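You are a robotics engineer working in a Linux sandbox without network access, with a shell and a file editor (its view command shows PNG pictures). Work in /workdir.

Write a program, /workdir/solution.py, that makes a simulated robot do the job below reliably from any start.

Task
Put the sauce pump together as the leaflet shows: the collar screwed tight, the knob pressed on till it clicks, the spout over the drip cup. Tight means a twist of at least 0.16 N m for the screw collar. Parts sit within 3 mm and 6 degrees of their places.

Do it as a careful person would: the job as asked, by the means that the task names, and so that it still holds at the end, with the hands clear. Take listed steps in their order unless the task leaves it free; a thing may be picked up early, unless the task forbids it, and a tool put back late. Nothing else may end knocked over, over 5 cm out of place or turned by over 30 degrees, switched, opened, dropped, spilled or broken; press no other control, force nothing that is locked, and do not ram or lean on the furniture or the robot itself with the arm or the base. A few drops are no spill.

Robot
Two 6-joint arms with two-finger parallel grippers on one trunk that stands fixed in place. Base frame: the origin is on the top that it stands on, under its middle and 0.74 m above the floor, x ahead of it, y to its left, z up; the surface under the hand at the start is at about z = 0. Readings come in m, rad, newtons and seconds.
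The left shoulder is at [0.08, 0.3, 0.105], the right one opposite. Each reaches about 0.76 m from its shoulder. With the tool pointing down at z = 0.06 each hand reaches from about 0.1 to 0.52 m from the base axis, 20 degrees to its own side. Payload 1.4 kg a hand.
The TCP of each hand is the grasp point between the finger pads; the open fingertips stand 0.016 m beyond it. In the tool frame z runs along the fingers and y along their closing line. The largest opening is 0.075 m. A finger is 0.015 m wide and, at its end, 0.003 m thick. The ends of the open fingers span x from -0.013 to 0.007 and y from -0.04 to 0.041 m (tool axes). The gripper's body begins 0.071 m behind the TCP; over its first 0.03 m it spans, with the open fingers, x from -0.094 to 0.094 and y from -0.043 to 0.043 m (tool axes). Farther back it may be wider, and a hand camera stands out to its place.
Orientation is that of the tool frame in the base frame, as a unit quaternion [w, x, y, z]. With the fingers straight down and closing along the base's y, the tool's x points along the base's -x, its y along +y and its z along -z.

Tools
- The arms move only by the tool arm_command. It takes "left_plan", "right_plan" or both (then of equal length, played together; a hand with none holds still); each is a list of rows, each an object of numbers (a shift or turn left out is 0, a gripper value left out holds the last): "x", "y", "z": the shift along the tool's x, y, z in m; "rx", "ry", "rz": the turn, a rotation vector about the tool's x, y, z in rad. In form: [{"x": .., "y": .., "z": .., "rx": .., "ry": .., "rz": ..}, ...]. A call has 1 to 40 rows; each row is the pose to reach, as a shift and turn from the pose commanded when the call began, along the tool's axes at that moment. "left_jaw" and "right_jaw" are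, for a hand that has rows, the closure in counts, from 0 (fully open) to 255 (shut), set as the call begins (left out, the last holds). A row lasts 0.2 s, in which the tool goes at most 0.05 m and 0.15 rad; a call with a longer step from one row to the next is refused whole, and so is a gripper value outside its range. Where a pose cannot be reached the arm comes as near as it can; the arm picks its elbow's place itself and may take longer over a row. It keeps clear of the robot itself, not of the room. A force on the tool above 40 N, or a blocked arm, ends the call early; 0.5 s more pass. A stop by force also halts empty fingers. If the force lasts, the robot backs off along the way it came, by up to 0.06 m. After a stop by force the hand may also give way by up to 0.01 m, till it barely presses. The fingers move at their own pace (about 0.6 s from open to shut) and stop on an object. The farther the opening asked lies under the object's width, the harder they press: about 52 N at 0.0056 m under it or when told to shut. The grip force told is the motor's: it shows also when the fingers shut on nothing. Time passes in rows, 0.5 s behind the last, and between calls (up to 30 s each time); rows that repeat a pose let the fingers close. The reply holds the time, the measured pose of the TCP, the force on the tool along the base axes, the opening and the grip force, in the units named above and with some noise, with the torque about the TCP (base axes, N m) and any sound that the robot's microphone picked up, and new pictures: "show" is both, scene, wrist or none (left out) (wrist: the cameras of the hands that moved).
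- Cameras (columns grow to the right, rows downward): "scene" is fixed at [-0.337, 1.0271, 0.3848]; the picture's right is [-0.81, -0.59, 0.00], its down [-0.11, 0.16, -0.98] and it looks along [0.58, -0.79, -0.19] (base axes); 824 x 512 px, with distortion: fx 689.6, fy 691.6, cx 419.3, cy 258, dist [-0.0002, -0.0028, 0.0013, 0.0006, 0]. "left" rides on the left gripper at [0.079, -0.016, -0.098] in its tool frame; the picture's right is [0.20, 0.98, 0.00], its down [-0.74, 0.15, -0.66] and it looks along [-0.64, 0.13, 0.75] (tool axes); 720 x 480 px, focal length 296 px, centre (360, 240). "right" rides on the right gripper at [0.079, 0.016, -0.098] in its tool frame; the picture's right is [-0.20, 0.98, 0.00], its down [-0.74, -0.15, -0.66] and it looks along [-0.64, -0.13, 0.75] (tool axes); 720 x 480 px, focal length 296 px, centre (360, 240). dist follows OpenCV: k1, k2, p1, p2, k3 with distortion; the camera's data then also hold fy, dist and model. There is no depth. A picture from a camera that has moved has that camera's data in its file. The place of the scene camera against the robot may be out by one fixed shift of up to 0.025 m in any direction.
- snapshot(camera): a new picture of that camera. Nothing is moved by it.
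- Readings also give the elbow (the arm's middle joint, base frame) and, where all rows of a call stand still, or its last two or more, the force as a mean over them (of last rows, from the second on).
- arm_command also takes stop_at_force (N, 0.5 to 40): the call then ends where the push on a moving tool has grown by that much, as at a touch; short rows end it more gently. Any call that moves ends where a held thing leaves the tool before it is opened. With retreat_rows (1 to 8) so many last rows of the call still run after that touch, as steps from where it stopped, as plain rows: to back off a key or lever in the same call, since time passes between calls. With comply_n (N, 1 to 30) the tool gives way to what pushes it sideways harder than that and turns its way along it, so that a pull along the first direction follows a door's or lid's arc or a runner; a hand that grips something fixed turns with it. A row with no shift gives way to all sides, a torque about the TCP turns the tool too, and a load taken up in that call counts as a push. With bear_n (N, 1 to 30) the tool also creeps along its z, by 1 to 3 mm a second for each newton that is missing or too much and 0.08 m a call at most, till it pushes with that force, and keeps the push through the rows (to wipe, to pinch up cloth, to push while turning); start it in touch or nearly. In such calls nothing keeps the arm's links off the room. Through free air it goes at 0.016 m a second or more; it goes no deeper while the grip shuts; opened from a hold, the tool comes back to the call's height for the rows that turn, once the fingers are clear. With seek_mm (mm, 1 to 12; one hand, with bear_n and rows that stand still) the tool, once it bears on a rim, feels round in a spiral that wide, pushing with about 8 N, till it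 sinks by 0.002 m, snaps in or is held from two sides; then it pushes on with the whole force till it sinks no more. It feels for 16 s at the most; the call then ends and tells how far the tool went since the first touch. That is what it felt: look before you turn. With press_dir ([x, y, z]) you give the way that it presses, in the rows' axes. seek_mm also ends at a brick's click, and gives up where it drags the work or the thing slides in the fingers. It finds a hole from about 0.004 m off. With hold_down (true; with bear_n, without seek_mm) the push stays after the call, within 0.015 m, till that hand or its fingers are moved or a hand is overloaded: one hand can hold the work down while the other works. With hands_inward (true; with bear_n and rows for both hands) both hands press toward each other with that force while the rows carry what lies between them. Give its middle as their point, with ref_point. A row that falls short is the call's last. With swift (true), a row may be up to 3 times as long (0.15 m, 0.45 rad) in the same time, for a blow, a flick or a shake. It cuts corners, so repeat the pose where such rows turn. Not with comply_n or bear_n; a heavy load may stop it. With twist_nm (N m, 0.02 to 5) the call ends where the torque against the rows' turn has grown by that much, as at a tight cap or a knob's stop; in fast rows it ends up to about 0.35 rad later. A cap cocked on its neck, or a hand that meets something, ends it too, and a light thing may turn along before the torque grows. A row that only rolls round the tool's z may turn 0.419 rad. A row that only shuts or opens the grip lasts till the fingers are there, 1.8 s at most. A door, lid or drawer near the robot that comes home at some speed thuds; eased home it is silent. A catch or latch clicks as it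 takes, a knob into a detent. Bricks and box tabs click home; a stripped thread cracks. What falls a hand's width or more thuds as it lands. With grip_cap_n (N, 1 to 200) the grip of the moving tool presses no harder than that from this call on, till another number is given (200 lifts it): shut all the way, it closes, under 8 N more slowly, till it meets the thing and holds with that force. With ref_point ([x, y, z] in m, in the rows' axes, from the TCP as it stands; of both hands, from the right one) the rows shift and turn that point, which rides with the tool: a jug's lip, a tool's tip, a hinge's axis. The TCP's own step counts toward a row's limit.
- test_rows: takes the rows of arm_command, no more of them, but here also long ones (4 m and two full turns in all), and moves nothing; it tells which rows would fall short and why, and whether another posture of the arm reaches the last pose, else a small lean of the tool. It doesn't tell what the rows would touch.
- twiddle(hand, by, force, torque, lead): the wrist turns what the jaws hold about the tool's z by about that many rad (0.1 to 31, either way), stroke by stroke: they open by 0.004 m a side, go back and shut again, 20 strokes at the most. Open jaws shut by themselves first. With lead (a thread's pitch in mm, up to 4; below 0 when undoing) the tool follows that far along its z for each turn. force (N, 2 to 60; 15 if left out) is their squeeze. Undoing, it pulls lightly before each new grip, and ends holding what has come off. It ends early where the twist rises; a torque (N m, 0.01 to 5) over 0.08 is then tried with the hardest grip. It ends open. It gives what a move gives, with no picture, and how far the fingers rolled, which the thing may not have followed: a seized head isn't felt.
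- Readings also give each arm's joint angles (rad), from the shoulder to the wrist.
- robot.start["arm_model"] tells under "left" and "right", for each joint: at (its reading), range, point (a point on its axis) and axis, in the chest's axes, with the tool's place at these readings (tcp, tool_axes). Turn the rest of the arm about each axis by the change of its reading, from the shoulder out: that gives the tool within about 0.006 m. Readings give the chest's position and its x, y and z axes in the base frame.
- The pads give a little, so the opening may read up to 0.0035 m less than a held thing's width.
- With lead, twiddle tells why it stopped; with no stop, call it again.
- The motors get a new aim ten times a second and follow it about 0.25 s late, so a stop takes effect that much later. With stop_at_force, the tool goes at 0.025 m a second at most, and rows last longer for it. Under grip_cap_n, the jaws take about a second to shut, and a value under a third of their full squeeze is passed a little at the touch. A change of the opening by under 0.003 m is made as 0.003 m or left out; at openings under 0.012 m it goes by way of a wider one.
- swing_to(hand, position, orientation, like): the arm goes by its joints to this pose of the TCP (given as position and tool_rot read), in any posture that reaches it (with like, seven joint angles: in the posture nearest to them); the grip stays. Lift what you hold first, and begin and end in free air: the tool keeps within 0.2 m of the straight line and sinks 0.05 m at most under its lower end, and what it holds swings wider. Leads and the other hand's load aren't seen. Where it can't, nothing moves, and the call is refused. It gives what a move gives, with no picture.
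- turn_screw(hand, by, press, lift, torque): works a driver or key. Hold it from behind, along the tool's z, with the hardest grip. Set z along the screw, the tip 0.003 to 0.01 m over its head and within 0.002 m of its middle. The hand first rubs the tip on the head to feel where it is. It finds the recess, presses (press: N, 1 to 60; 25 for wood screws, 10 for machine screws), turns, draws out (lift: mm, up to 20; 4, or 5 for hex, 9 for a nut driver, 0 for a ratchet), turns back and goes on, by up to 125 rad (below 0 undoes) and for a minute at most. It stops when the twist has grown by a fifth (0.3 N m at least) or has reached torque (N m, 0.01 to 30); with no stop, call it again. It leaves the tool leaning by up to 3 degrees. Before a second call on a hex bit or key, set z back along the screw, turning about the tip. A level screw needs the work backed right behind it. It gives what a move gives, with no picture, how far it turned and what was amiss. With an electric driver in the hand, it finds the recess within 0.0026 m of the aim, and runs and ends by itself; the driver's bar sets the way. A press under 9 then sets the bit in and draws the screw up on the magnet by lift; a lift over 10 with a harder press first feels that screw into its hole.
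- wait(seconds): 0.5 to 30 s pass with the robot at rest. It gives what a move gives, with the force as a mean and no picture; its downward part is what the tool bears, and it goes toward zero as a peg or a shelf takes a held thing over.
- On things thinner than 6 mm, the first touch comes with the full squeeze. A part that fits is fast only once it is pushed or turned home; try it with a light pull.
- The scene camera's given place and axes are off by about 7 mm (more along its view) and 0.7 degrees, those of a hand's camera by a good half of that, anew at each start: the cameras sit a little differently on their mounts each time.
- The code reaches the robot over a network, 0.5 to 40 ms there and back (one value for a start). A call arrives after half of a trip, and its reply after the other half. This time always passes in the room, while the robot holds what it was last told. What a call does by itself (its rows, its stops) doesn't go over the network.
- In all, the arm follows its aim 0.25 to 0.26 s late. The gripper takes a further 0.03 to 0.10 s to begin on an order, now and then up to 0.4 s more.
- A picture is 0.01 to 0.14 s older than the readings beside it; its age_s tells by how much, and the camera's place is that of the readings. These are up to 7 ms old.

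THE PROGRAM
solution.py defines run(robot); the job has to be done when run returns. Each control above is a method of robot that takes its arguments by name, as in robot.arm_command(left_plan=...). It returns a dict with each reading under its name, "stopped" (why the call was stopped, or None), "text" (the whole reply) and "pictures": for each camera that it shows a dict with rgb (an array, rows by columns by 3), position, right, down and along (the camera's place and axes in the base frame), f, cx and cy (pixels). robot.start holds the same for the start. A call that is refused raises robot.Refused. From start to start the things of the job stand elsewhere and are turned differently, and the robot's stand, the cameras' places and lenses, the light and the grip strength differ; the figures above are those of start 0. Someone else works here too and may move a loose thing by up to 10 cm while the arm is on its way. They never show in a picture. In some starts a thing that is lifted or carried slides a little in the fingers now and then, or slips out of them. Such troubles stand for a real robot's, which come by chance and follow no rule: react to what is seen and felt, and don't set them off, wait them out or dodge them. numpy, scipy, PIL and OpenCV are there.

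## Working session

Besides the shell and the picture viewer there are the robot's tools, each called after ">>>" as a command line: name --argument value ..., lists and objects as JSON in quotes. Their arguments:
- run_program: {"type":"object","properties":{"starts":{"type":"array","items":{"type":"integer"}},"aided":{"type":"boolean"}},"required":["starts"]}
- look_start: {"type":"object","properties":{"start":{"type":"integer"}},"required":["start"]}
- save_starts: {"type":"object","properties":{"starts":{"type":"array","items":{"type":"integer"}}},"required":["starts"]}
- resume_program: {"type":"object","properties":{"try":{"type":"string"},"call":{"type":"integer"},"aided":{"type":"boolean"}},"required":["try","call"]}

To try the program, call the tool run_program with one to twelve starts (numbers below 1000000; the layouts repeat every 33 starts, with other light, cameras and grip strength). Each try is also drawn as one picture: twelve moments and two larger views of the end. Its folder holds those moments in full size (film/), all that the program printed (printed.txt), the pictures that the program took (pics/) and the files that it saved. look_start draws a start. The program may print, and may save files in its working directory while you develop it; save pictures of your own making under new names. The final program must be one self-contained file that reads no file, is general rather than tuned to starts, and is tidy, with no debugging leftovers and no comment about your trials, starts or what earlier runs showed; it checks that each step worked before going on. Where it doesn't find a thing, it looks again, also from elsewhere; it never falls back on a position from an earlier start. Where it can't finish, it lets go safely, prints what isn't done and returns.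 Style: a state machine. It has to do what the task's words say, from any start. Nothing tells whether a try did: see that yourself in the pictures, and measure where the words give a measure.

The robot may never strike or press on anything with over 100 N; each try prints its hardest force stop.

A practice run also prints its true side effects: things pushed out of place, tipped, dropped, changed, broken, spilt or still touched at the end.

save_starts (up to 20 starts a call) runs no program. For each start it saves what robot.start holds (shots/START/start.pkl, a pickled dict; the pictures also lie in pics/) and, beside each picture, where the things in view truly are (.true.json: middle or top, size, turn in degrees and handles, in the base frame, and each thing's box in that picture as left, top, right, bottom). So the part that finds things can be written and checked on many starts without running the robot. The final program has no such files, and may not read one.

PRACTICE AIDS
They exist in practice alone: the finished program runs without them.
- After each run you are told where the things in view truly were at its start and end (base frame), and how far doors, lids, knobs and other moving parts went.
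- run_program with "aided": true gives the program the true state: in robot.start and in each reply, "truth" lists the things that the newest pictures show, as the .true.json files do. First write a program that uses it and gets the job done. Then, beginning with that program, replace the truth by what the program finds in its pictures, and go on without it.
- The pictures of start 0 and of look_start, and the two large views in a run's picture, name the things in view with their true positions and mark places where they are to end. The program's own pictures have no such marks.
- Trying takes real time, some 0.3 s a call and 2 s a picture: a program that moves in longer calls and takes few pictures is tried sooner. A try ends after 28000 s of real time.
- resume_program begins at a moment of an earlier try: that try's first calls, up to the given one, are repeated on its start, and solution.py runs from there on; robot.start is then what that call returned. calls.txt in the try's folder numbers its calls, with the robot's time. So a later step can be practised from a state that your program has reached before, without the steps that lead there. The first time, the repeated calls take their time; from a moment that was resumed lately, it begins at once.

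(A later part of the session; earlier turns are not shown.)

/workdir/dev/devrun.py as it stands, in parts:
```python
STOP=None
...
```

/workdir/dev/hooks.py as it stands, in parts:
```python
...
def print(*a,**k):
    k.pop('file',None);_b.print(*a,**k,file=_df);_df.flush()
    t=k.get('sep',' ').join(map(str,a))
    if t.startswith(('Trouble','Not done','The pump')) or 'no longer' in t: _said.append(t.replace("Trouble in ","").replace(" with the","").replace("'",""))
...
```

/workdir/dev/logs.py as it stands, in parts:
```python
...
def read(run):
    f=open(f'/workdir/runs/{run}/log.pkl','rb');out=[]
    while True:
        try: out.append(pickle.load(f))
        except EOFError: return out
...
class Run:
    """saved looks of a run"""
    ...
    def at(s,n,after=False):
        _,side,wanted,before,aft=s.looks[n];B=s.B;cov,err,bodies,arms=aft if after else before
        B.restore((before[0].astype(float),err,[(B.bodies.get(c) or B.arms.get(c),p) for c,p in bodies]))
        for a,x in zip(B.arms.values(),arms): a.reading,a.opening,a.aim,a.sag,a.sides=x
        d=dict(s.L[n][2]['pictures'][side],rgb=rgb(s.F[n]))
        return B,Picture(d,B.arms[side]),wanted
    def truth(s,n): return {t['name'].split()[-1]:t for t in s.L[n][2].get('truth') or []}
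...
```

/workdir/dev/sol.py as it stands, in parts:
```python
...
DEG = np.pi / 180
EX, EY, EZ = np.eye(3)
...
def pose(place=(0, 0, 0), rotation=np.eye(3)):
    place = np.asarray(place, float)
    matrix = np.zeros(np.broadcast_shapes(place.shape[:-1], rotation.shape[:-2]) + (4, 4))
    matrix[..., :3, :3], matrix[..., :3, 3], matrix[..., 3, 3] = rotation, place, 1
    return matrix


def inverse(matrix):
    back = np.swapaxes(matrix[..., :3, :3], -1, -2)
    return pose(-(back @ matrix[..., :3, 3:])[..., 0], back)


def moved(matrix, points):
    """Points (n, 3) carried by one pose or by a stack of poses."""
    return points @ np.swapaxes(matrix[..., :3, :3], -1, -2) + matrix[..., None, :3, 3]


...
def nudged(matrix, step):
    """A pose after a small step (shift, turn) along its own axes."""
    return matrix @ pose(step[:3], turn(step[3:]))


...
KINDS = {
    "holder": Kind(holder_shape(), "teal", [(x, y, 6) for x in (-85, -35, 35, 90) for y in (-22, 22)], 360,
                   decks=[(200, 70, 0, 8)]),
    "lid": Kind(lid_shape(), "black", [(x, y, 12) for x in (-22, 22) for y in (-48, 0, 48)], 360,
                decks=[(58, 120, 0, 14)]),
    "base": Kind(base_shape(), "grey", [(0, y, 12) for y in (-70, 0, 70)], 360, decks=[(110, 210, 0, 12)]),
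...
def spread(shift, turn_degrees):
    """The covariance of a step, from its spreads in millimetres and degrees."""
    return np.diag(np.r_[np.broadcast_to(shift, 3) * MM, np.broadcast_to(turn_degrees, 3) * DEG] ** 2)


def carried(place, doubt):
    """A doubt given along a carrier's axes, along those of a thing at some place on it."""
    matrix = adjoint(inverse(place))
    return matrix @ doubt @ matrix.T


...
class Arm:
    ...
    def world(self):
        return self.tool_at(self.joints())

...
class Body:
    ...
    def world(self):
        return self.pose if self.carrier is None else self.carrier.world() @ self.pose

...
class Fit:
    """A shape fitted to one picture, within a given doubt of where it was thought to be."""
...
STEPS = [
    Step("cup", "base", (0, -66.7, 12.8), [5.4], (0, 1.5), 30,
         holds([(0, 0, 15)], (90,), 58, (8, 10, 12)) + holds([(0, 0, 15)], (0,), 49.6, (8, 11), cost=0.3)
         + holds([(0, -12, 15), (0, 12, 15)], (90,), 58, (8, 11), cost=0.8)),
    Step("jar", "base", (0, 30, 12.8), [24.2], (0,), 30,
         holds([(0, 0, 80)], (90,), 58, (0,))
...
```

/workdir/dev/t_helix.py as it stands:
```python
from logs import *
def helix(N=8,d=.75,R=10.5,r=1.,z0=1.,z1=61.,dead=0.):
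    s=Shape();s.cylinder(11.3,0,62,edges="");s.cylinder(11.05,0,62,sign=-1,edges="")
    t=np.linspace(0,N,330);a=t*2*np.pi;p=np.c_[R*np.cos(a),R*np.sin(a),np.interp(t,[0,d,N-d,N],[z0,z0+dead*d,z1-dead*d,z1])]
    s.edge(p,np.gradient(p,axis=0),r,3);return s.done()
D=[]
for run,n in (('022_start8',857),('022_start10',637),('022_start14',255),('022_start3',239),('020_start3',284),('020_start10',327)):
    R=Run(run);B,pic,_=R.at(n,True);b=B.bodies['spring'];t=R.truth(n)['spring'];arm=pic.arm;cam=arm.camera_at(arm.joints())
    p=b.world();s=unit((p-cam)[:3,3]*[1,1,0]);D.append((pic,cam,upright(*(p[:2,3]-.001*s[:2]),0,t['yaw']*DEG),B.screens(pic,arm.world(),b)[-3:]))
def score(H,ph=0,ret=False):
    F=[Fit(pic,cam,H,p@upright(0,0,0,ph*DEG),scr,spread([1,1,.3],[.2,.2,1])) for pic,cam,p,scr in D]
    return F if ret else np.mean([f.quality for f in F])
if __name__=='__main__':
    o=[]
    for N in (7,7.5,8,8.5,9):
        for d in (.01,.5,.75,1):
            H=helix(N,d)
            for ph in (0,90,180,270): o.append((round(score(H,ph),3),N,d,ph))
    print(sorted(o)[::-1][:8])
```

```bash
cd /workdir/dev; cat >> x.py <<'E'
H=helix(9,1,10.25,.9,1,61.1,2.2)
for run,pic,cam,p,scr,s,t,e,tilt,_ in G[::2]:
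    f=Fit(pic,cam,H,p,scr,carried(pose(-.04*EZ),spread(2,[2,2,5])));q=nudged(p,f.step);print(run,tilt,(s.T@q[:3,2])[:2]/DEG,'%.2f'%f.quality,end=' | ')
print()
for name in [s.name for s in STEPS]:
  o=[];k=list(KINDS).index(name)
  for run in ['022_start%d'%s for s in (3,10,14,8,19)]:
    R=Run(run);ns=[n for n in sorted(R.looks) if R.looks[n][4][2][k][0] in('left','right')]
    for n in ns[2:3]:
        B,pic,_=R.at(n,True);T=R.truth(n)
        if name in T: o.append('%d/%.1f'%(T[name]['tilt'],np.arccos(abs(B.bodies[name].world()[2,2]))/DEG))
  print(name,o)
E
sed -i 's/^for R_,r in .*/for R_,r in ():/; s/^for g in G.*//' x.py; python x.py
```

```text
022_start3 0 [-0.35  0.36] 0.28 | 022_start10 2 [ 1.21 -0.42] 0.29 | 022_start10 2 [ 1.93 -0.8 ] 0.22 | 022_start14 3 [1.85 0.07] 0.23 | 022_start8 2 [ 1.75 -0.41] 0.31 | 022_start8 3 [ 2.31 -0.54] 0.29 | 022_start19 3 [-3.79 -0.06] 0.22 | 020_start3 0 [-0.68  0.55] 0.29 | 020_start3 1 [-0.63  0.97] 0.30 | 020_start10 3 [2.17 0.5 ] 0.24 | 020_start14 7 [-6.93  2.14] 0.24 | 020_start14 2 [ 1.09 -0.2 ] 0.20 | 
cup ['1/0.4', '0/0.0', '0/1.0', '0/0.1', '2/1.7']
jar ['0/0.8', '0/0.6', '1/0.9', '0/0.1', '1/0.3']
lid ['0/0.3', '1/0.2', '1/0.5', '0/0.1', '0/0.2']
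barrel ['0/0.4', '0/0.4', '2/2.2', '0/0.7', '3/3.6']
ball ['5/0.1', '3/0.5', '107/1.4', '3/0.5', '5/4.2']
spring ['0/0.3', '2/0.5', '3/0.6', '3/0.9', '3/4.5']
plunger ['1/0.6', '2/1.6', '0/0.5', '1/0.8', '4/4.0']
collar ['1/0.5', '4/0.5', '1/0.2', '1/0.1', '0/0.4']
ring ['1/0.3', '1/0.4', '0/0.3', '1/0.2']
knob ['0/0.2', '0/0.2', '1/0.3', '2/0.7']
spout ['1/0.1', '4/0.3', '1/0.5', '2/0.7']
```

```bash
cd /workdir/dev; cat > t_hold.py <<'E'
from logs import *
# t_hold.py RUN part n0 n1 : true middle of the part in the tool frame at each look
R=Run(sys.argv[1]);name=sys.argv[2];n0,n1=map(int,sys.argv[3:5]);k=list(KINDS).index(name);o=[]
for n in range(n0,n1):
    T=R.truth(n);r=R.L[n][2]
    if r.get('stopped'): o.append('%d STOP %s'%(n,r['stopped'][:60]))
    if n in R.looks and name in T and R.looks[n][4][2][k][0] in('left','right'):
        B,pic,_=R.at(n,True);b=B.bodies[name];o.append('%d %s t%d o%.1f'%(n,(moved(inverse(b.carrier.world()),np.array([T[name]['centre']]))[0]*1e3).round(0).astype(int),T[name]['tilt'],b.carrier.opening*1e3))
print(' | '.join(o[-int(sys.argv[5]):]))
E
python t_hold.py 022_start10 barrel 380 540 14; python t_hold.py 022_start8 barrel 600 760 14; python - <<'E'
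from logs import *
for run,ns in (('022_start10',range(530,535)),('022_start8',list(range(709,715))+list(range(749,756)))):
    L=read(run)
    for n in ns:
        name,k,r=L[n];T={t['name'].split()[-1]:t for t in r.get('truth') or []}
        if name=='arm_command': print(n,len(k['left_plan']),r['left_position'],r['left_opening'],r['left_wrist_force'],r.get('heard'),T.get('barrel',{}).get('centre'),T.get('barrel',{}).get('tilt'))
E
```

```text
449 [17  1 44] t1 o45.9 | 468 [18  2 45] t2 o45.9 | 471 [18  2 44] t1 o45.9 | 473 [18  1 44] t0 o45.9 | 476 [18  1 45] t0 o45.9 | 478 [19  1 46] t1 o45.9 | 484 [19  1 46] t2 o45.9 | 490 [20  0 45] t2 o45.9 | 496 [20  1 48] t1 o45.9 | 502 [20  1 47] t1 o45.9 | 508 [21  1 47] t1 o45.9 | 514 [21  1 47] t2 o45.9 | 520 [21  1 47] t2 o45.9 | 534 STOP stopped in row 11 (left hand): the held thing left the tool;
650 [16  0 43] t0 o47.1 | 653 [16  1 43] t0 o47.1 | 655 [15  1 42] t1 o47.1 | 661 [15  1 43] t0 o47.1 | 667 [16  0 42] t1 o47.1 | 673 [16  0 43] t1 o47.1 | 679 [16  1 43] t1 o47.1 | 685 [17  1 42] t1 o47.1 | 691 [18  0 41] t2 o47.1 | 697 [17  1 42] t2 o47.1 | 714 STOP stopped in row 9 (left hand): the held thing left the tool;  | 748 [14 -1 48] t1 o46.0 | 751 [20  1 52] t8 o45.6 | 755 STOP stopped in row 8 (left hand): the held thing left the tool; 
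531 11 [0.3313, 0.1416, 0.2317] 0.0459 [0.5, 0.3, -2.4] None [0.332, 0.145, 0.178] 5
534 14 [0.0711, -0.0606, 0.2703] 0.0 [-0.7, -0.4, 1.2] thud [0.07, -0.089, 0.021] 84
711 13 [0.3326, 0.1445, 0.2336] 0.0471 [1.4, -0.2, -0.1] None [0.332, 0.148, 0.186] 5
714 10 [0.4098, 0.1887, 0.1672] 0.0 [-0.3, 0.6, -0.2] None [0.406, 0.193, 0.052] 0
750 15 [0.2449, 0.0768, 0.265] 0.0456 [1.8, -1.6, 0.5] None [0.253, 0.078, 0.207] 8
752 2 [0.2449, 0.0768, 0.265] 0.0456 [2.4, -1.2, 0.6] None [0.253, 0.078, 0.207] 8
753 7 [0.2441, 0.0781, 0.2903] 0.0456 [-0.6, 1.3, -3.3] None [0.252, 0.079, 0.232] 8
755 8 [0.2107, 0.0914, 0.2756] 0.0087 [1.2, -1.1, 1.8] thud [0.253, 0.152, 0.043] 82
```

```bash
cd /workdir/dev; wc -l src/*; cat src/a_geometry.py src/b_shape.py src/c_models.py
```

```text
   171 src/a_geometry.py
   118 src/b_shape.py
   230 src/c_models.py
   122 src/d_picture.py
   378 src/e_belief.py
   299 src/f_search.py
   137 src/g_driver.py
   163 src/h_room.py
   303 src/i_planner.py
   261 src/j_hands.py
   439 src/k_job.py
  2621 total
import contextlib
import functools
import itertools

import cv2
import numpy as np
from scipy.spatial import ConvexHull
from scipy.spatial.transform import Rotation

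# ---------------------------------------------------------------------------
# Geometry. Poses are 4x4 matrices; a twist is (shift, turn about the origin).
# ---------------------------------------------------------------------------

MM = 0.001
DEG = np.pi / 180
EX, EY, EZ = np.eye(3)


def unit(v):
    return v / (np.linalg.norm(v, axis=-1, keepdims=True) + 1e-12)


def skew(v):
    return np.array([[0, -v[2], v[1]], [v[2], 0, -v[0]], [-v[1], v[0], 0]])


def turn(vector):
    """The rotation matrix of a rotation vector."""
    return cv2.Rodrigues(np.asarray(vector, float))[0]


def turn_vector(matrix):
    return Rotation.from_matrix(matrix).as_rotvec()


def about(axis, angle):
    """Rotation matrices about one axis by an angle or an array of angles."""
    k = skew(axis)
    angle = np.asarray(angle, float)[..., None, None]
    return np.eye(3) + np.sin(angle) * k + (1 - np.cos(angle)) * (k @ k)


def pose(place=(0, 0, 0), rotation=np.eye(3)):
    place = np.asarray(place, float)
    matrix = np.zeros(np.broadcast_shapes(place.shape[:-1], rotation.shape[:-2]) + (4, 4))
    matrix[..., :3, :3], matrix[..., :3, 3], matrix[..., 3, 3] = rotation, place, 1
    return matrix


def inverse(matrix):
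    back = np.swapaxes(matrix[..., :3, :3], -1, -2)
    return pose(-(back @ matrix[..., :3, 3:])[..., 0], back)


def moved(matrix, points):
    """Points (n, 3) carried by one pose or by a stack of poses."""
    return points @ np.swapaxes(matrix[..., :3, :3], -1, -2) + matrix[..., None, :3, 3]


def shifted(matrix, shift):
    return pose(shift) @ matrix


def upright(x, y, z=0.0, yaw=0.0):
    return pose((x, y, z), about(EZ, yaw))


def yaw_of(matrix):
    return np.arctan2(matrix[1, 0], matrix[0, 0])


def wrapped(angle, period=2 * np.pi):
    return (angle + period / 2) % period - period / 2


def nudged(matrix, step):
    """A pose after a small step (shift, turn) along its own axes."""
    return matrix @ pose(step[:3], turn(step[3:]))


def step_between(a, b):
    relative = inverse(a) @ b
    return np.r_[relative[:3, 3], turn_vector(relative[:3, :3])]


def adjoint(matrix):
    """Maps a step along a pose's own axes to a twist in the outer frame."""
    rotation = matrix[:3, :3]
    return np.block([[rotation, skew(matrix[:3, 3]) @ rotation], [np.zeros((3, 3)), rotation]])


def between(a, b, count):
    """Poses on the straight way from a to b, without a."""
    part = np.arange(1, count + 1)[:, None] / count
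    turns = Rotation.from_rotvec(part * step_between(a, b)[3:]).as_matrix()
    return pose(a[:3, 3] + part * (b[:3, 3] - a[:3, 3]), a[:3, :3] @ turns)


# ---------------------------------------------------------------------------
# Kinematics of the two arms, which mirror each other.
# ---------------------------------------------------------------------------

SIDES = {"left": 1, "right": -1}
JOINT_LOW = np.array([-2.583, -1.536, 0.035, -1.536, 0.035, -2.059])
JOINT_HIGH = np.array([3.019, 2.059, 3.054, 1.536, 3.107, 2.059])
JOINT_SQUARE = np.array([0, 0, np.pi / 2, 0, np.pi / 2, 0])
TOOL_DOWN = np.diag([-1.0, 1.0, -1.0])


def tool_rotation(heading, tilt):
    """The tool pointing down, leant by tilt toward heading, with level fingers."""
    return about(EZ, heading) @ about(EY, -np.asarray(tilt)) @ TOOL_DOWN


class Chain:
    """One arm, described in the posture with the upper arm up and the rest level."""

    def __init__(self, side):
        self.sign = s = SIDES[side]
        self.root = np.array([0.06, 0.3 * s, 0.105])
        self.points = self.root + np.array([[0, 0, 0], [0.02, 0, 0], [0.02, 0, 0.264], [0.265, 0, 0.324],
                                            [0.339, 0, 0.324], [0.339, 0, 0.324]])
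        self.axes = np.array([-s * EZ, EY, EY, EY, s * EZ, -s * EX])
        self.tool = pose(self.root + [0.5053, 0, 0.28], about(EY, np.pi / 2))

    def links(self, q):
        """How each link has moved from the square posture, for joint angles (..., 6)."""
        links, total = [], np.eye(4)
        for i, (point, axis) in enumerate(zip(self.points, self.axes)):
            rotation = about(axis, q[..., i] - JOINT_SQUARE[i])
            total = total @ pose(point - rotation @ point, rotation)
            links.append(total)
        return links

    def forward(self, q):
        return self.links(q)[-1] @ self.tool

    def twists(self, q):
        """The twist that each joint gives the tool, as columns."""
        columns = []
        for link, point, axis in zip(self.links(q), self.points, self.axes):
            way = link[:3, :3] @ axis
            columns.append(np.r_[skew(link[:3, :3] @ point + link[:3, 3]) @ way, way])
        return np.array(columns).T

    def joints(self, tool):
        """Joint angles for tool poses (..., 4, 4); not-a-number beyond the arm's length."""
        rotation = tool[..., :3, :3]
        wrist = tool[..., :3, 3] - 0.044 * rotation[..., 0] - 0.1663 * rotation[..., 2] - self.root
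        swing = np.arctan2(wrist[..., 1], wrist[..., 0])
        local = about(EZ, -swing) @ rotation
        yaw = np.arcsin(np.clip(local[..., 1, 2], -1, 1))
        pitch = wrapped(np.arctan2(-local[..., 2, 2], local[..., 0, 2]) - np.pi / 2) + np.pi / 2
        rest = about(EZ, -yaw) @ about(EY, -pitch) @ local
        roll = np.arctan2(rest[..., 2, 1], rest[..., 1, 1])
        out = np.hypot(wrist[..., 0], wrist[..., 1]) - 0.02 - 0.074 * np.cos(pitch)
        up = wrist[..., 2] + 0.074 * np.sin(pitch)
        upper, fore = 0.264, np.hypot(0.245, 0.06)
        cosine = (out ** 2 + up ** 2 - upper ** 2 - fore ** 2) / (2 * upper * fore)
        bend = np.arccos(np.where(np.abs(cosine) <= 1, cosine, np.nan))
        shoulder = np.arctan2(out, up) - np.arctan2(fore * np.sin(bend), upper + fore * np.cos(bend))
        elbow = bend + np.arctan2(0.06, 0.245)
        return np.stack([-self.sign * swing, shoulder, elbow, pitch - shoulder - elbow + np.pi / 2,
                         np.pi / 2 + self.sign * yaw, -self.sign * roll], -1)


def joint_room(q):
    """How far the joint that is nearest to its end is from it; below zero if out of reach."""
    return np.nan_to_num(np.minimum(q - JOINT_LOW, JOINT_HIGH - q).min(-1), nan=-1.0)




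# ---------------------------------------------------------------------------
# Shapes: convex solids (for hiding and for clearance) and edges (for fitting).
# ---------------------------------------------------------------------------

class Shape:
    """A rigid body. It is drawn in millimetres and answers in metres."""

    def __init__(self):
        self._solids, self._edges, self.hulls = [], [], []

    def solid(self, corners, sign=1):
        """The convex hull of some corners; with sign -1 it is a hole in the other solids."""
        corners = np.asarray(corners, float) * MM
        hull = ConvexHull(corners)
        self._solids.append((hull.equations[np.unique(hull.equations.round(6) + 0.0, axis=0, return_index=True)[1]], sign))
        self.hulls.append(corners[hull.vertices])

    def edge(self, points, tangents, radius=0.0, slack=0.6, facing=np.zeros(3)):
        """Edge points. With a radius they are the axis of a rod, whose two outlines are the edges.

        With facing, only that quarter of the rod is there: it is a rounded edge.
        """
        for signed in ((radius, -radius) if radius else (0.0,)):
            extra = np.tile([signed * MM, slack * MM, len(self._edges)], (len(points), 1))
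            self._edges.append(np.c_[np.asarray(points) * MM, unit(np.asarray(tangents, float)),
                                     np.broadcast_to(unit(facing), (len(points), 3)), extra])

    def line(self, a, b, radius=0.0, trim=1.0, slack=0.6, facing=np.zeros(3)):
        a, b = np.array(a, float), np.array(b, float)
        length = np.linalg.norm(b - a)
        count = int(length / 1.5 + 0.37)
        if count:
            part = (trim + (np.arange(count) + 0.5) / count * (length - 2 * trim)) / length
            self.edge(a + part[:, None] * (b - a), np.tile(b - a, (count, 1)), radius, slack, facing)

    def loop(self, width, length, z, x=0.0, y=0.0, corner=0.0, blunt=0.0, up=1, sign=1, slack=0.6):
        """A level edge round a rectangle with round corners. It may be blunt, and then faces up or down."""
        middle, half = np.array([x, y, z - up * blunt]), np.array([width / 2 - corner, length / 2 - corner, 0])
        reach = corner - sign * blunt
        count = int(reach * 1.05 + 0.37)
        for quarter in range(4):
            out, on = about(EZ, quarter * np.pi / 2)[:, :2].T
            self.line(middle + half * (out - on) + reach * out, middle + half * (out + on) + reach * out, blunt,
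                      0.0 if corner else 1.0, slack, (sign * out + up * EZ) * blunt)
            if count > 0:
                ways = about(EZ, (np.arange(count) + 0.5) / count * np.pi / 2) @ out
                self.edge(middle + half * (out + on) + reach * ways, np.cross(EZ, ways), blunt, slack,
                          (sign * ways + up * EZ) * blunt)

    def box(self, width, length, low, high, x=0.0, y=0.0, sign=1, corner=0.0, blunt=(0.0, 0.0), edges="low high side"):
        """An upright box or, with sign -1, a hole. Its upright edges and its two ends may be rounded."""
        half, corners = np.array([width / 2 - corner, length / 2 - corner, 0]), []
        ways = about(EZ, np.arange(16) * np.pi / 8)[:, :, 0]
        for name, z, up, round_off in (("low", low, -1, blunt[0]), ("high", high, 1, blunt[1])):
            rims = [corner * ways + (z - up * round_off) * EZ, (corner - round_off) * ways + z * EZ] if sign > 0 else [
                1.02 * corner * ways + z * EZ]
            corners += [rim + half * (i, j, 0) + (x, y, 0) for rim in rims for i in (-1, 1) for j in (-1, 1)]
            if name in edges:
                self.loop(width, length, z, x, y, corner, round_off, up, sign, 0.6 + round_off * (sign < 0))
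        self.solid(np.concatenate(corners), sign)
        ways = np.array([(i, j, 0) for i in (-1, 1) for j in (-1, 1)] if half.any() else [(0, 0, 0)])
        for way in ways if "side" in edges else ():
            foot = half * way + (x, y, 0)
            self.line(foot + (low + blunt[0]) * EZ, foot + (high - blunt[1]) * EZ, corner, 0.5, facing=way * corner)

    def cylinder(self, radius, low, high, x=0.0, y=0.0, **options):
        self.box(2 * radius, 2 * radius, low, high, x, y, corner=radius, **options)

    def pipe(self, path, radius):
        """A round pipe along a path in the plane x = 0."""
        path = np.array(path, float)
        angle = np.arange(8) * np.pi / 4
        for a, b in zip(path, path[1:]):
            ring = 0.95 * radius * (np.outer(np.cos(angle), EX) + np.outer(np.sin(angle), np.cross(unit(b - a), EX)))
            self.solid(np.r_[a + ring, b + ring])
            self.line(a, b, radius=radius, trim=0.0, slack=1.5)

    def done(self):
        self.planes = np.concatenate([planes for planes, _ in self._solids])
        self.firsts = np.cumsum([0] + [len(planes) for planes, _ in self._solids[:-1]])
        self.signs = np.array([sign for _, sign in self._solids])
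        table = np.concatenate(self._edges) if self._edges else np.zeros((0, 12))
        self.points, self.tangents, self.facings = table[:, :3], table[:, 3:6], table[:, 6:9]
        self.radii, self.slacks, self.runs = table[:, 9:].T
        corners = np.concatenate(self.hulls)
        self.low, self.high = corners.min(0), corners.max(0)
        self.middle = (self.low + self.high) / 2
        self.reach = np.linalg.norm(corners - self.middle, axis=1).max()
        return self

    def outline(self, eye):
        """The edge points as seen from eye, in the shape's frame, and which of them are there."""
        sight, radii = eye - self.points, self.radii[:, None]
        sight -= (sight * self.tangents).sum(1, keepdims=True) * self.tangents
        distance = np.linalg.norm(sight, axis=1, keepdims=True) + 1e-9
        lean = np.clip(np.abs(radii) / distance, 0, 1)
        aside = np.cross(self.tangents, sight / distance) * np.sqrt(1 - lean ** 2)
        normals = np.sign(radii) * aside + lean * sight / distance
        return self.points + np.abs(radii) * normals, ((normals - 0.707 * self.facings) * self.facings).sum(1) >= 0

    def material(self, points, eye):
        """How much material lies between each point and the eye."""
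        way = eye - points
        rate = way @ self.planes[:, :3].T
        rate[rate == 0] = 1e-12
        cross = -(points @ self.planes[:, :3].T + self.planes[:, 3]) / rate
        enter = np.maximum.reduceat(np.where(rate < 0, cross, 0), self.firsts, axis=1).clip(0, 1)
        leave = np.minimum.reduceat(np.where(rate > 0, cross, 1), self.firsts, axis=1).clip(0, 1)
        return np.maximum(leave - enter, 0) @ self.signs * np.linalg.norm(way, axis=1)

    def distance(self, points):
        """A lower bound of each point's distance from the shape, its holes taken as filled."""
        each = np.maximum.reduceat(points @ self.planes[:, :3].T + self.planes[:, 3], self.firsts, axis=1)
        return each[:, self.signs > 0].min(1)


# ---------------------------------------------------------------------------
# The things of the job. Each stands on z = 0; +y is the pump's back.
# ---------------------------------------------------------------------------

def base_shape():
    shape = Shape()
    shape.box(110, 210, 0, 12)
    for length, y, top, bevel in ((122, 30, 37, 3.5), (52, -66.7, 18.2, 3)):
        shape.box(68, length + 8, 12, top, y=y)
        shape.box(62, length + 2, 12, top, y=y, sign=-1, edges="")
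        shape.loop(64, length + 4, top, y=y)
        shape.loop(60, length, top - bevel, y=y, slack=2.5)
    shape.loop(60, 122, 12, y=30)
    return shape.done()


def cup_shape():
    shape = Shape()
    shape.box(58, 49.6, 0, 19.6, corner=5.5, blunt=(2.7, 0.8))
    shape.box(54.2, 45.8, 3, 19.6, sign=-1, corner=3.2, blunt=(0, 0.8), edges="high")
    return shape.done()


def jar_shape():
    shape = Shape()
    shape.box(58, 119.8, 0, 100, corner=4.2, blunt=(1, 0.8))
    shape.box(53, 114.8, 3, 100, sign=-1, corner=2.6, edges="high")
    return shape.done()


def lid_shape():
    shape = Shape()
    shape.box(58, 120, 8, 14)
    shape.box(49.7, 111.5, 0, 8, edges="low side")
    shape.box(34.8, 34.8, 0, 14, y=22, sign=-1, edges="low high")
    shape.box(17.7, 17.7, 0, 14, y=-34, sign=-1, edges="low high")
    return shape.done()


def barrel_shape():
    shape = Shape()
    shape.cylinder(15.6, 0, 76, blunt=(1, 0), edges="low side")
    shape.box(33, 33, 76, 86, edges="low side")
    shape.cylinder(24, 86, 92)
    shape.cylinder(15.5, 92, 104)
    shape.cylinder(12.3, 3, 104, sign=-1, edges="high")
    return shape.done()


def ball_shape():
    shape, k = Shape(), np.arange(30)
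    z = (k + 0.5) / 30
    ways = np.c_[np.sqrt(1 - z * z) * np.cos(2.4 * k), np.sqrt(1 - z * z) * np.sin(2.4 * k), z]
    shape.solid(np.r_[ways, -ways] * 7.6 + 8 * EZ)
    shape.edge(np.tile(8 * EZ, (30, 1)), ways, 7.75)
    return shape.done()


def key_shape():
    """The barrel's key, and without edges the round parts that hide it."""
    shape = Shape()
    shape.cylinder(15.6, 0, 76, edges="")
    shape.box(33, 33, 76, 86, edges="low side")
    shape.cylinder(24, 86, 92, edges="")
    return shape.done()


def spring_shape(coiled):
    """The spring as a plain tube, which is the same at any turn, or else with its coils."""
    shape, turns = Shape(), np.linspace(0, 9, 360)
    shape.cylinder(11.2, 0.7, 61.3, edges="" if coiled else "low high side")
    shape.cylinder(10.95 if coiled else 9.3, 0.7, 61.3, sign=-1, edges="" if coiled else "low high")
    if coiled:
        wire = np.c_[about(EZ, 2 * np.pi * turns)[:, :2, 0] * 10.5, np.interp(turns, (0, 1, 8, 9), (1, 3.2, 58.9, 61.1))]
        shape.edge(wire, np.gradient(wire, axis=0), 0.72, 2.5)
    return shape.done()


def plunger_shape():
    shape = Shape()
    shape.cylinder(11.85, 0, 13.2, blunt=(1, 0))
    shape.cylinder(5, 13.2, 82.7, edges="low side")
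    shape.cylinder(3.45, 82.7, 85, edges="high")
    return shape.done()


def bush_shape(radius, height, bore):
    shape = Shape()
    shape.cylinder(radius, 0, height)
    shape.cylinder(bore, 0, height, sign=-1, edges="high")
    return shape.done()


def knob_shape():
    shape = Shape()
    shape.cylinder(11.9, 0, 14, edges="low side")
    shape.cylinder(19.8, 14, 27, blunt=(2.3, 6.3))
    return shape.done()


def spout_shape():
    shape, bend = Shape(), np.linspace(0, np.pi / 2, 4)
    shape.cylinder(6, 0, 76, edges="low side")
    shape.box(16, 16, 76, 86, edges="low side")
    shape.box(26, 26, 86, 91.6)
    over = [(0, 13 * np.cos(a) - 13, 119.3 + 13 * np.sin(a)) for a in bend]
    down = [(0, -51.5 - 13 * np.sin(a), 119.3 + 13 * np.cos(a)) for a in bend]
    shape.pipe([(0, 0, 91.6)] + over + down + [(0, -64.5, 111.5)], 6)
    shape.loop(12, 12, 111.5, y=-64.5, corner=6)
    return shape.done()


def holder_shape():
    shape = Shape()
    shape.box(200, 70, 0, 6.5)
    shape.cylinder(10.6, 6.5, 58, 75.4, 10.2)
    shape.cylinder(6.6, 6.5, 25.4)
    shape.cylinder(6.6, 6.5, 14.6, -70)
    return shape.done()


def mouth_shape():
    shape = Shape()
    shape.cylinder(10, 103, 104, edges="")
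    return shape.done()


def leaflet_shape():
    def on_board(across, up):
        return across, -97 + up / 2, up * np.sqrt(0.75)

    shape = Shape()
    board = [on_board(across, up) for across in (-210, 210) for up in (0, 306)]
    shape.solid(board + [(-210, 97, 0), (210, 97, 0)])
    for up in (2, 100, 190, 280, 306):
        shape.line(on_board(-210, up), on_board(210, up), slack=5)
    for across in (-210, -121, 40, 210):
        shape.line(on_board(across, 10), on_board(across, 280), slack=5)
    return shape.done()


def trunk_shape():
    """The trunk and the plates under the two arms."""
    shape = Shape()
    shape.cylinder(50, 0, 45, edges="")
    shape.cylinder(36, 45, 130, edges="")
    shape.pipe([(0, 0, 100), (-130, 0, 520)], 22)
    for y in (-300, 300):
        shape.solid(list(itertools.product((25, 95), (y - 101, y + 101), (0, 6))))
    return shape.done()


def finger_shape(sign):
    """One finger, with its pad in the plane y = 0 of the tool frame."""
    shape = Shape()
    waist = [(9, 0, -40), (-57, 0, -40), (9, 17, -40), (-57, 20, -40)]
    tip = [(x, y, 13.5) for x in (-6, 7) for y in (0, 3)]
    root = [(x, y, z) for x in (-94, 9) for y in (0, 25) for z in (-53, -63)]
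    for corners in (tip + waist, waist + root):
        shape.solid(np.array(corners) * [1, sign, 1])
    return shape.done()


def palm_shape(sign):
    """The rail behind the fingers, and the outlines that the wide open fingers show to the camera."""
    shape = Shape()
    shape.solid(list(itertools.product((-96, 11), (-62, 62), (-61, -90))))
    for path in ([(-4.4, -37.4, 11.5), (-8.7, -37.4, 6.8), (-15.3, -37.5, -0.8), (-42.4, -37.9, -41.4)],
                 [(8.5, -39.8, 10), (9.5, -43.4, -15.4), (11, -56.5, -50.3)],
                 [(-6.3, 37.6, 12.1), (-10.6, 37.5, 7.4), (-17.2, 37.4, -0.2), (-44.4, 37.1, -40.7)],
                 [(6.4, 40.8, 10.7), (7.2, 44.8, -14.6), (8, 58.6, -49.3)]):
        path = np.array(path) * [1, sign, 1]
        for a, b in zip(path, path[1:]):
            shape.line(a, b, trim=1.5, slack=500)
    return shape.done()


FINGERS = {sign: finger_shape(sign) for sign in (-1, 1)}
MOUTH = mouth_shape()
STANDING = np.eye(4)
SIDE = (0, 1, 0)


def resting(shape, down):
    """How a shape rests on that face of its hull which looks most nearly in some direction."""
    corners = np.concatenate(shape.hulls)
    faces = ConvexHull(corners).equations[:, :3]
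    face = unit(faces[np.argmax(faces @ down)] * [down[0] != 0, 1, 1])
    rotation = turn(unit(np.cross(EZ, face)) * np.arccos(-face[2]))
    return pose(np.r_[-(rotation @ shape.middle)[:2], (corners @ face).max()], rotation)


class Kind:
    """What is known of a thing beforehand.

    colour: its colour class. core: points of it that show this colour from all sides (mm).
    period: the turn about z after which it is the same again, 0 for a round thing.
    falls: its sides on which it may lie after a fall. decks: its own flat tops (width, length, y, z).
    roughness: how far off a fit of its shape may be (mm). mark: edges that show its turn only from close by.
    """

    def __init__(self, shape, colour, core, period, falls=(), decks=(), roughness=0.1, mark=None):
        self.shape, self.mark, self.colour, self.core = shape, mark, colour, np.array(core, float) * MM
        self.period, self.decks, self.roughness = period * DEG, np.array(decks, float) * MM, roughness
        self.rests = [STANDING] + [resting(shape, down) for down in falls]


KINDS = {
    "holder": Kind(holder_shape(), "teal", [(x, y, 6) for x in (-85, -35, 35, 90) for y in (-22, 22)], 360,
                   decks=[(200, 70, 0, 8)]),
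    "lid": Kind(lid_shape(), "black", [(x, y, 12) for x in (-22, 22) for y in (-48, 0, 48)], 360,
                decks=[(58, 120, 0, 14)]),
    "base": Kind(base_shape(), "grey", [(0, y, 12) for y in (-70, 0, 70)], 360, decks=[(110, 210, 0, 12)]),
    "leaflet": Kind(leaflet_shape(), "printed", [(x, z * 0.577 - 97, z) for x in range(-175, 180, 25) for z in (45, 125)],
                    360, roughness=5.0),
    "knob": Kind(knob_shape(), "red", [(12, 0, 22), (-12, 0, 22), (0, 12, 22), (0, -12, 22)], 0, [(0, 1, -0.5)]),
    "ring": Kind(bush_shape(12.9, 13.5, 6.2), "yellow", [(8, 0, 9), (-8, 0, 9), (0, 8, 9), (0, -8, 9)], 0, [SIDE]),
    "ball": Kind(ball_shape(), "red", [(0, 0, 8)], 0),
    "cup": Kind(cup_shape(), "black", [(x, y, 10) for x in (-19, 19) for y in (-15, 15)], 180),
    "collar": Kind(bush_shape(21, 17.4, 6.2), "black", [(12, 0, 12), (-12, 0, 12), (0, 12, 12), (0, -12, 12)], 0, [SIDE]),
    "jar": Kind(jar_shape(), "pale", [(0, y, 50) for y in (-40, 0, 40)], 180),
    "spout": Kind(spout_shape(), "grey", [(0, 0, 88), (0, -32, 132)], 360, [(1, -0.07, -0.08), (-1, -0.07, -0.08)]),
    "barrel": Kind(barrel_shape(), "grey", [(0, 0, 20), (0, 0, 60)], 90, [(0, 1, -0.1)], mark=key_shape()),
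    "plunger": Kind(plunger_shape(), "grey", [(0, 0, 7), (0, 0, 40), (0, 0, 70)], 0, [(0, 1, 0.1)]),
    "spring": Kind(spring_shape(False), "wiry", [(0, 0, z) for z in (8, 23, 39, 54)], 0, [SIDE], roughness=0.25,
                   mark=spring_shape(True)),
}
SOCKET = np.array([75.4, 10.2, 8]) * MM
```

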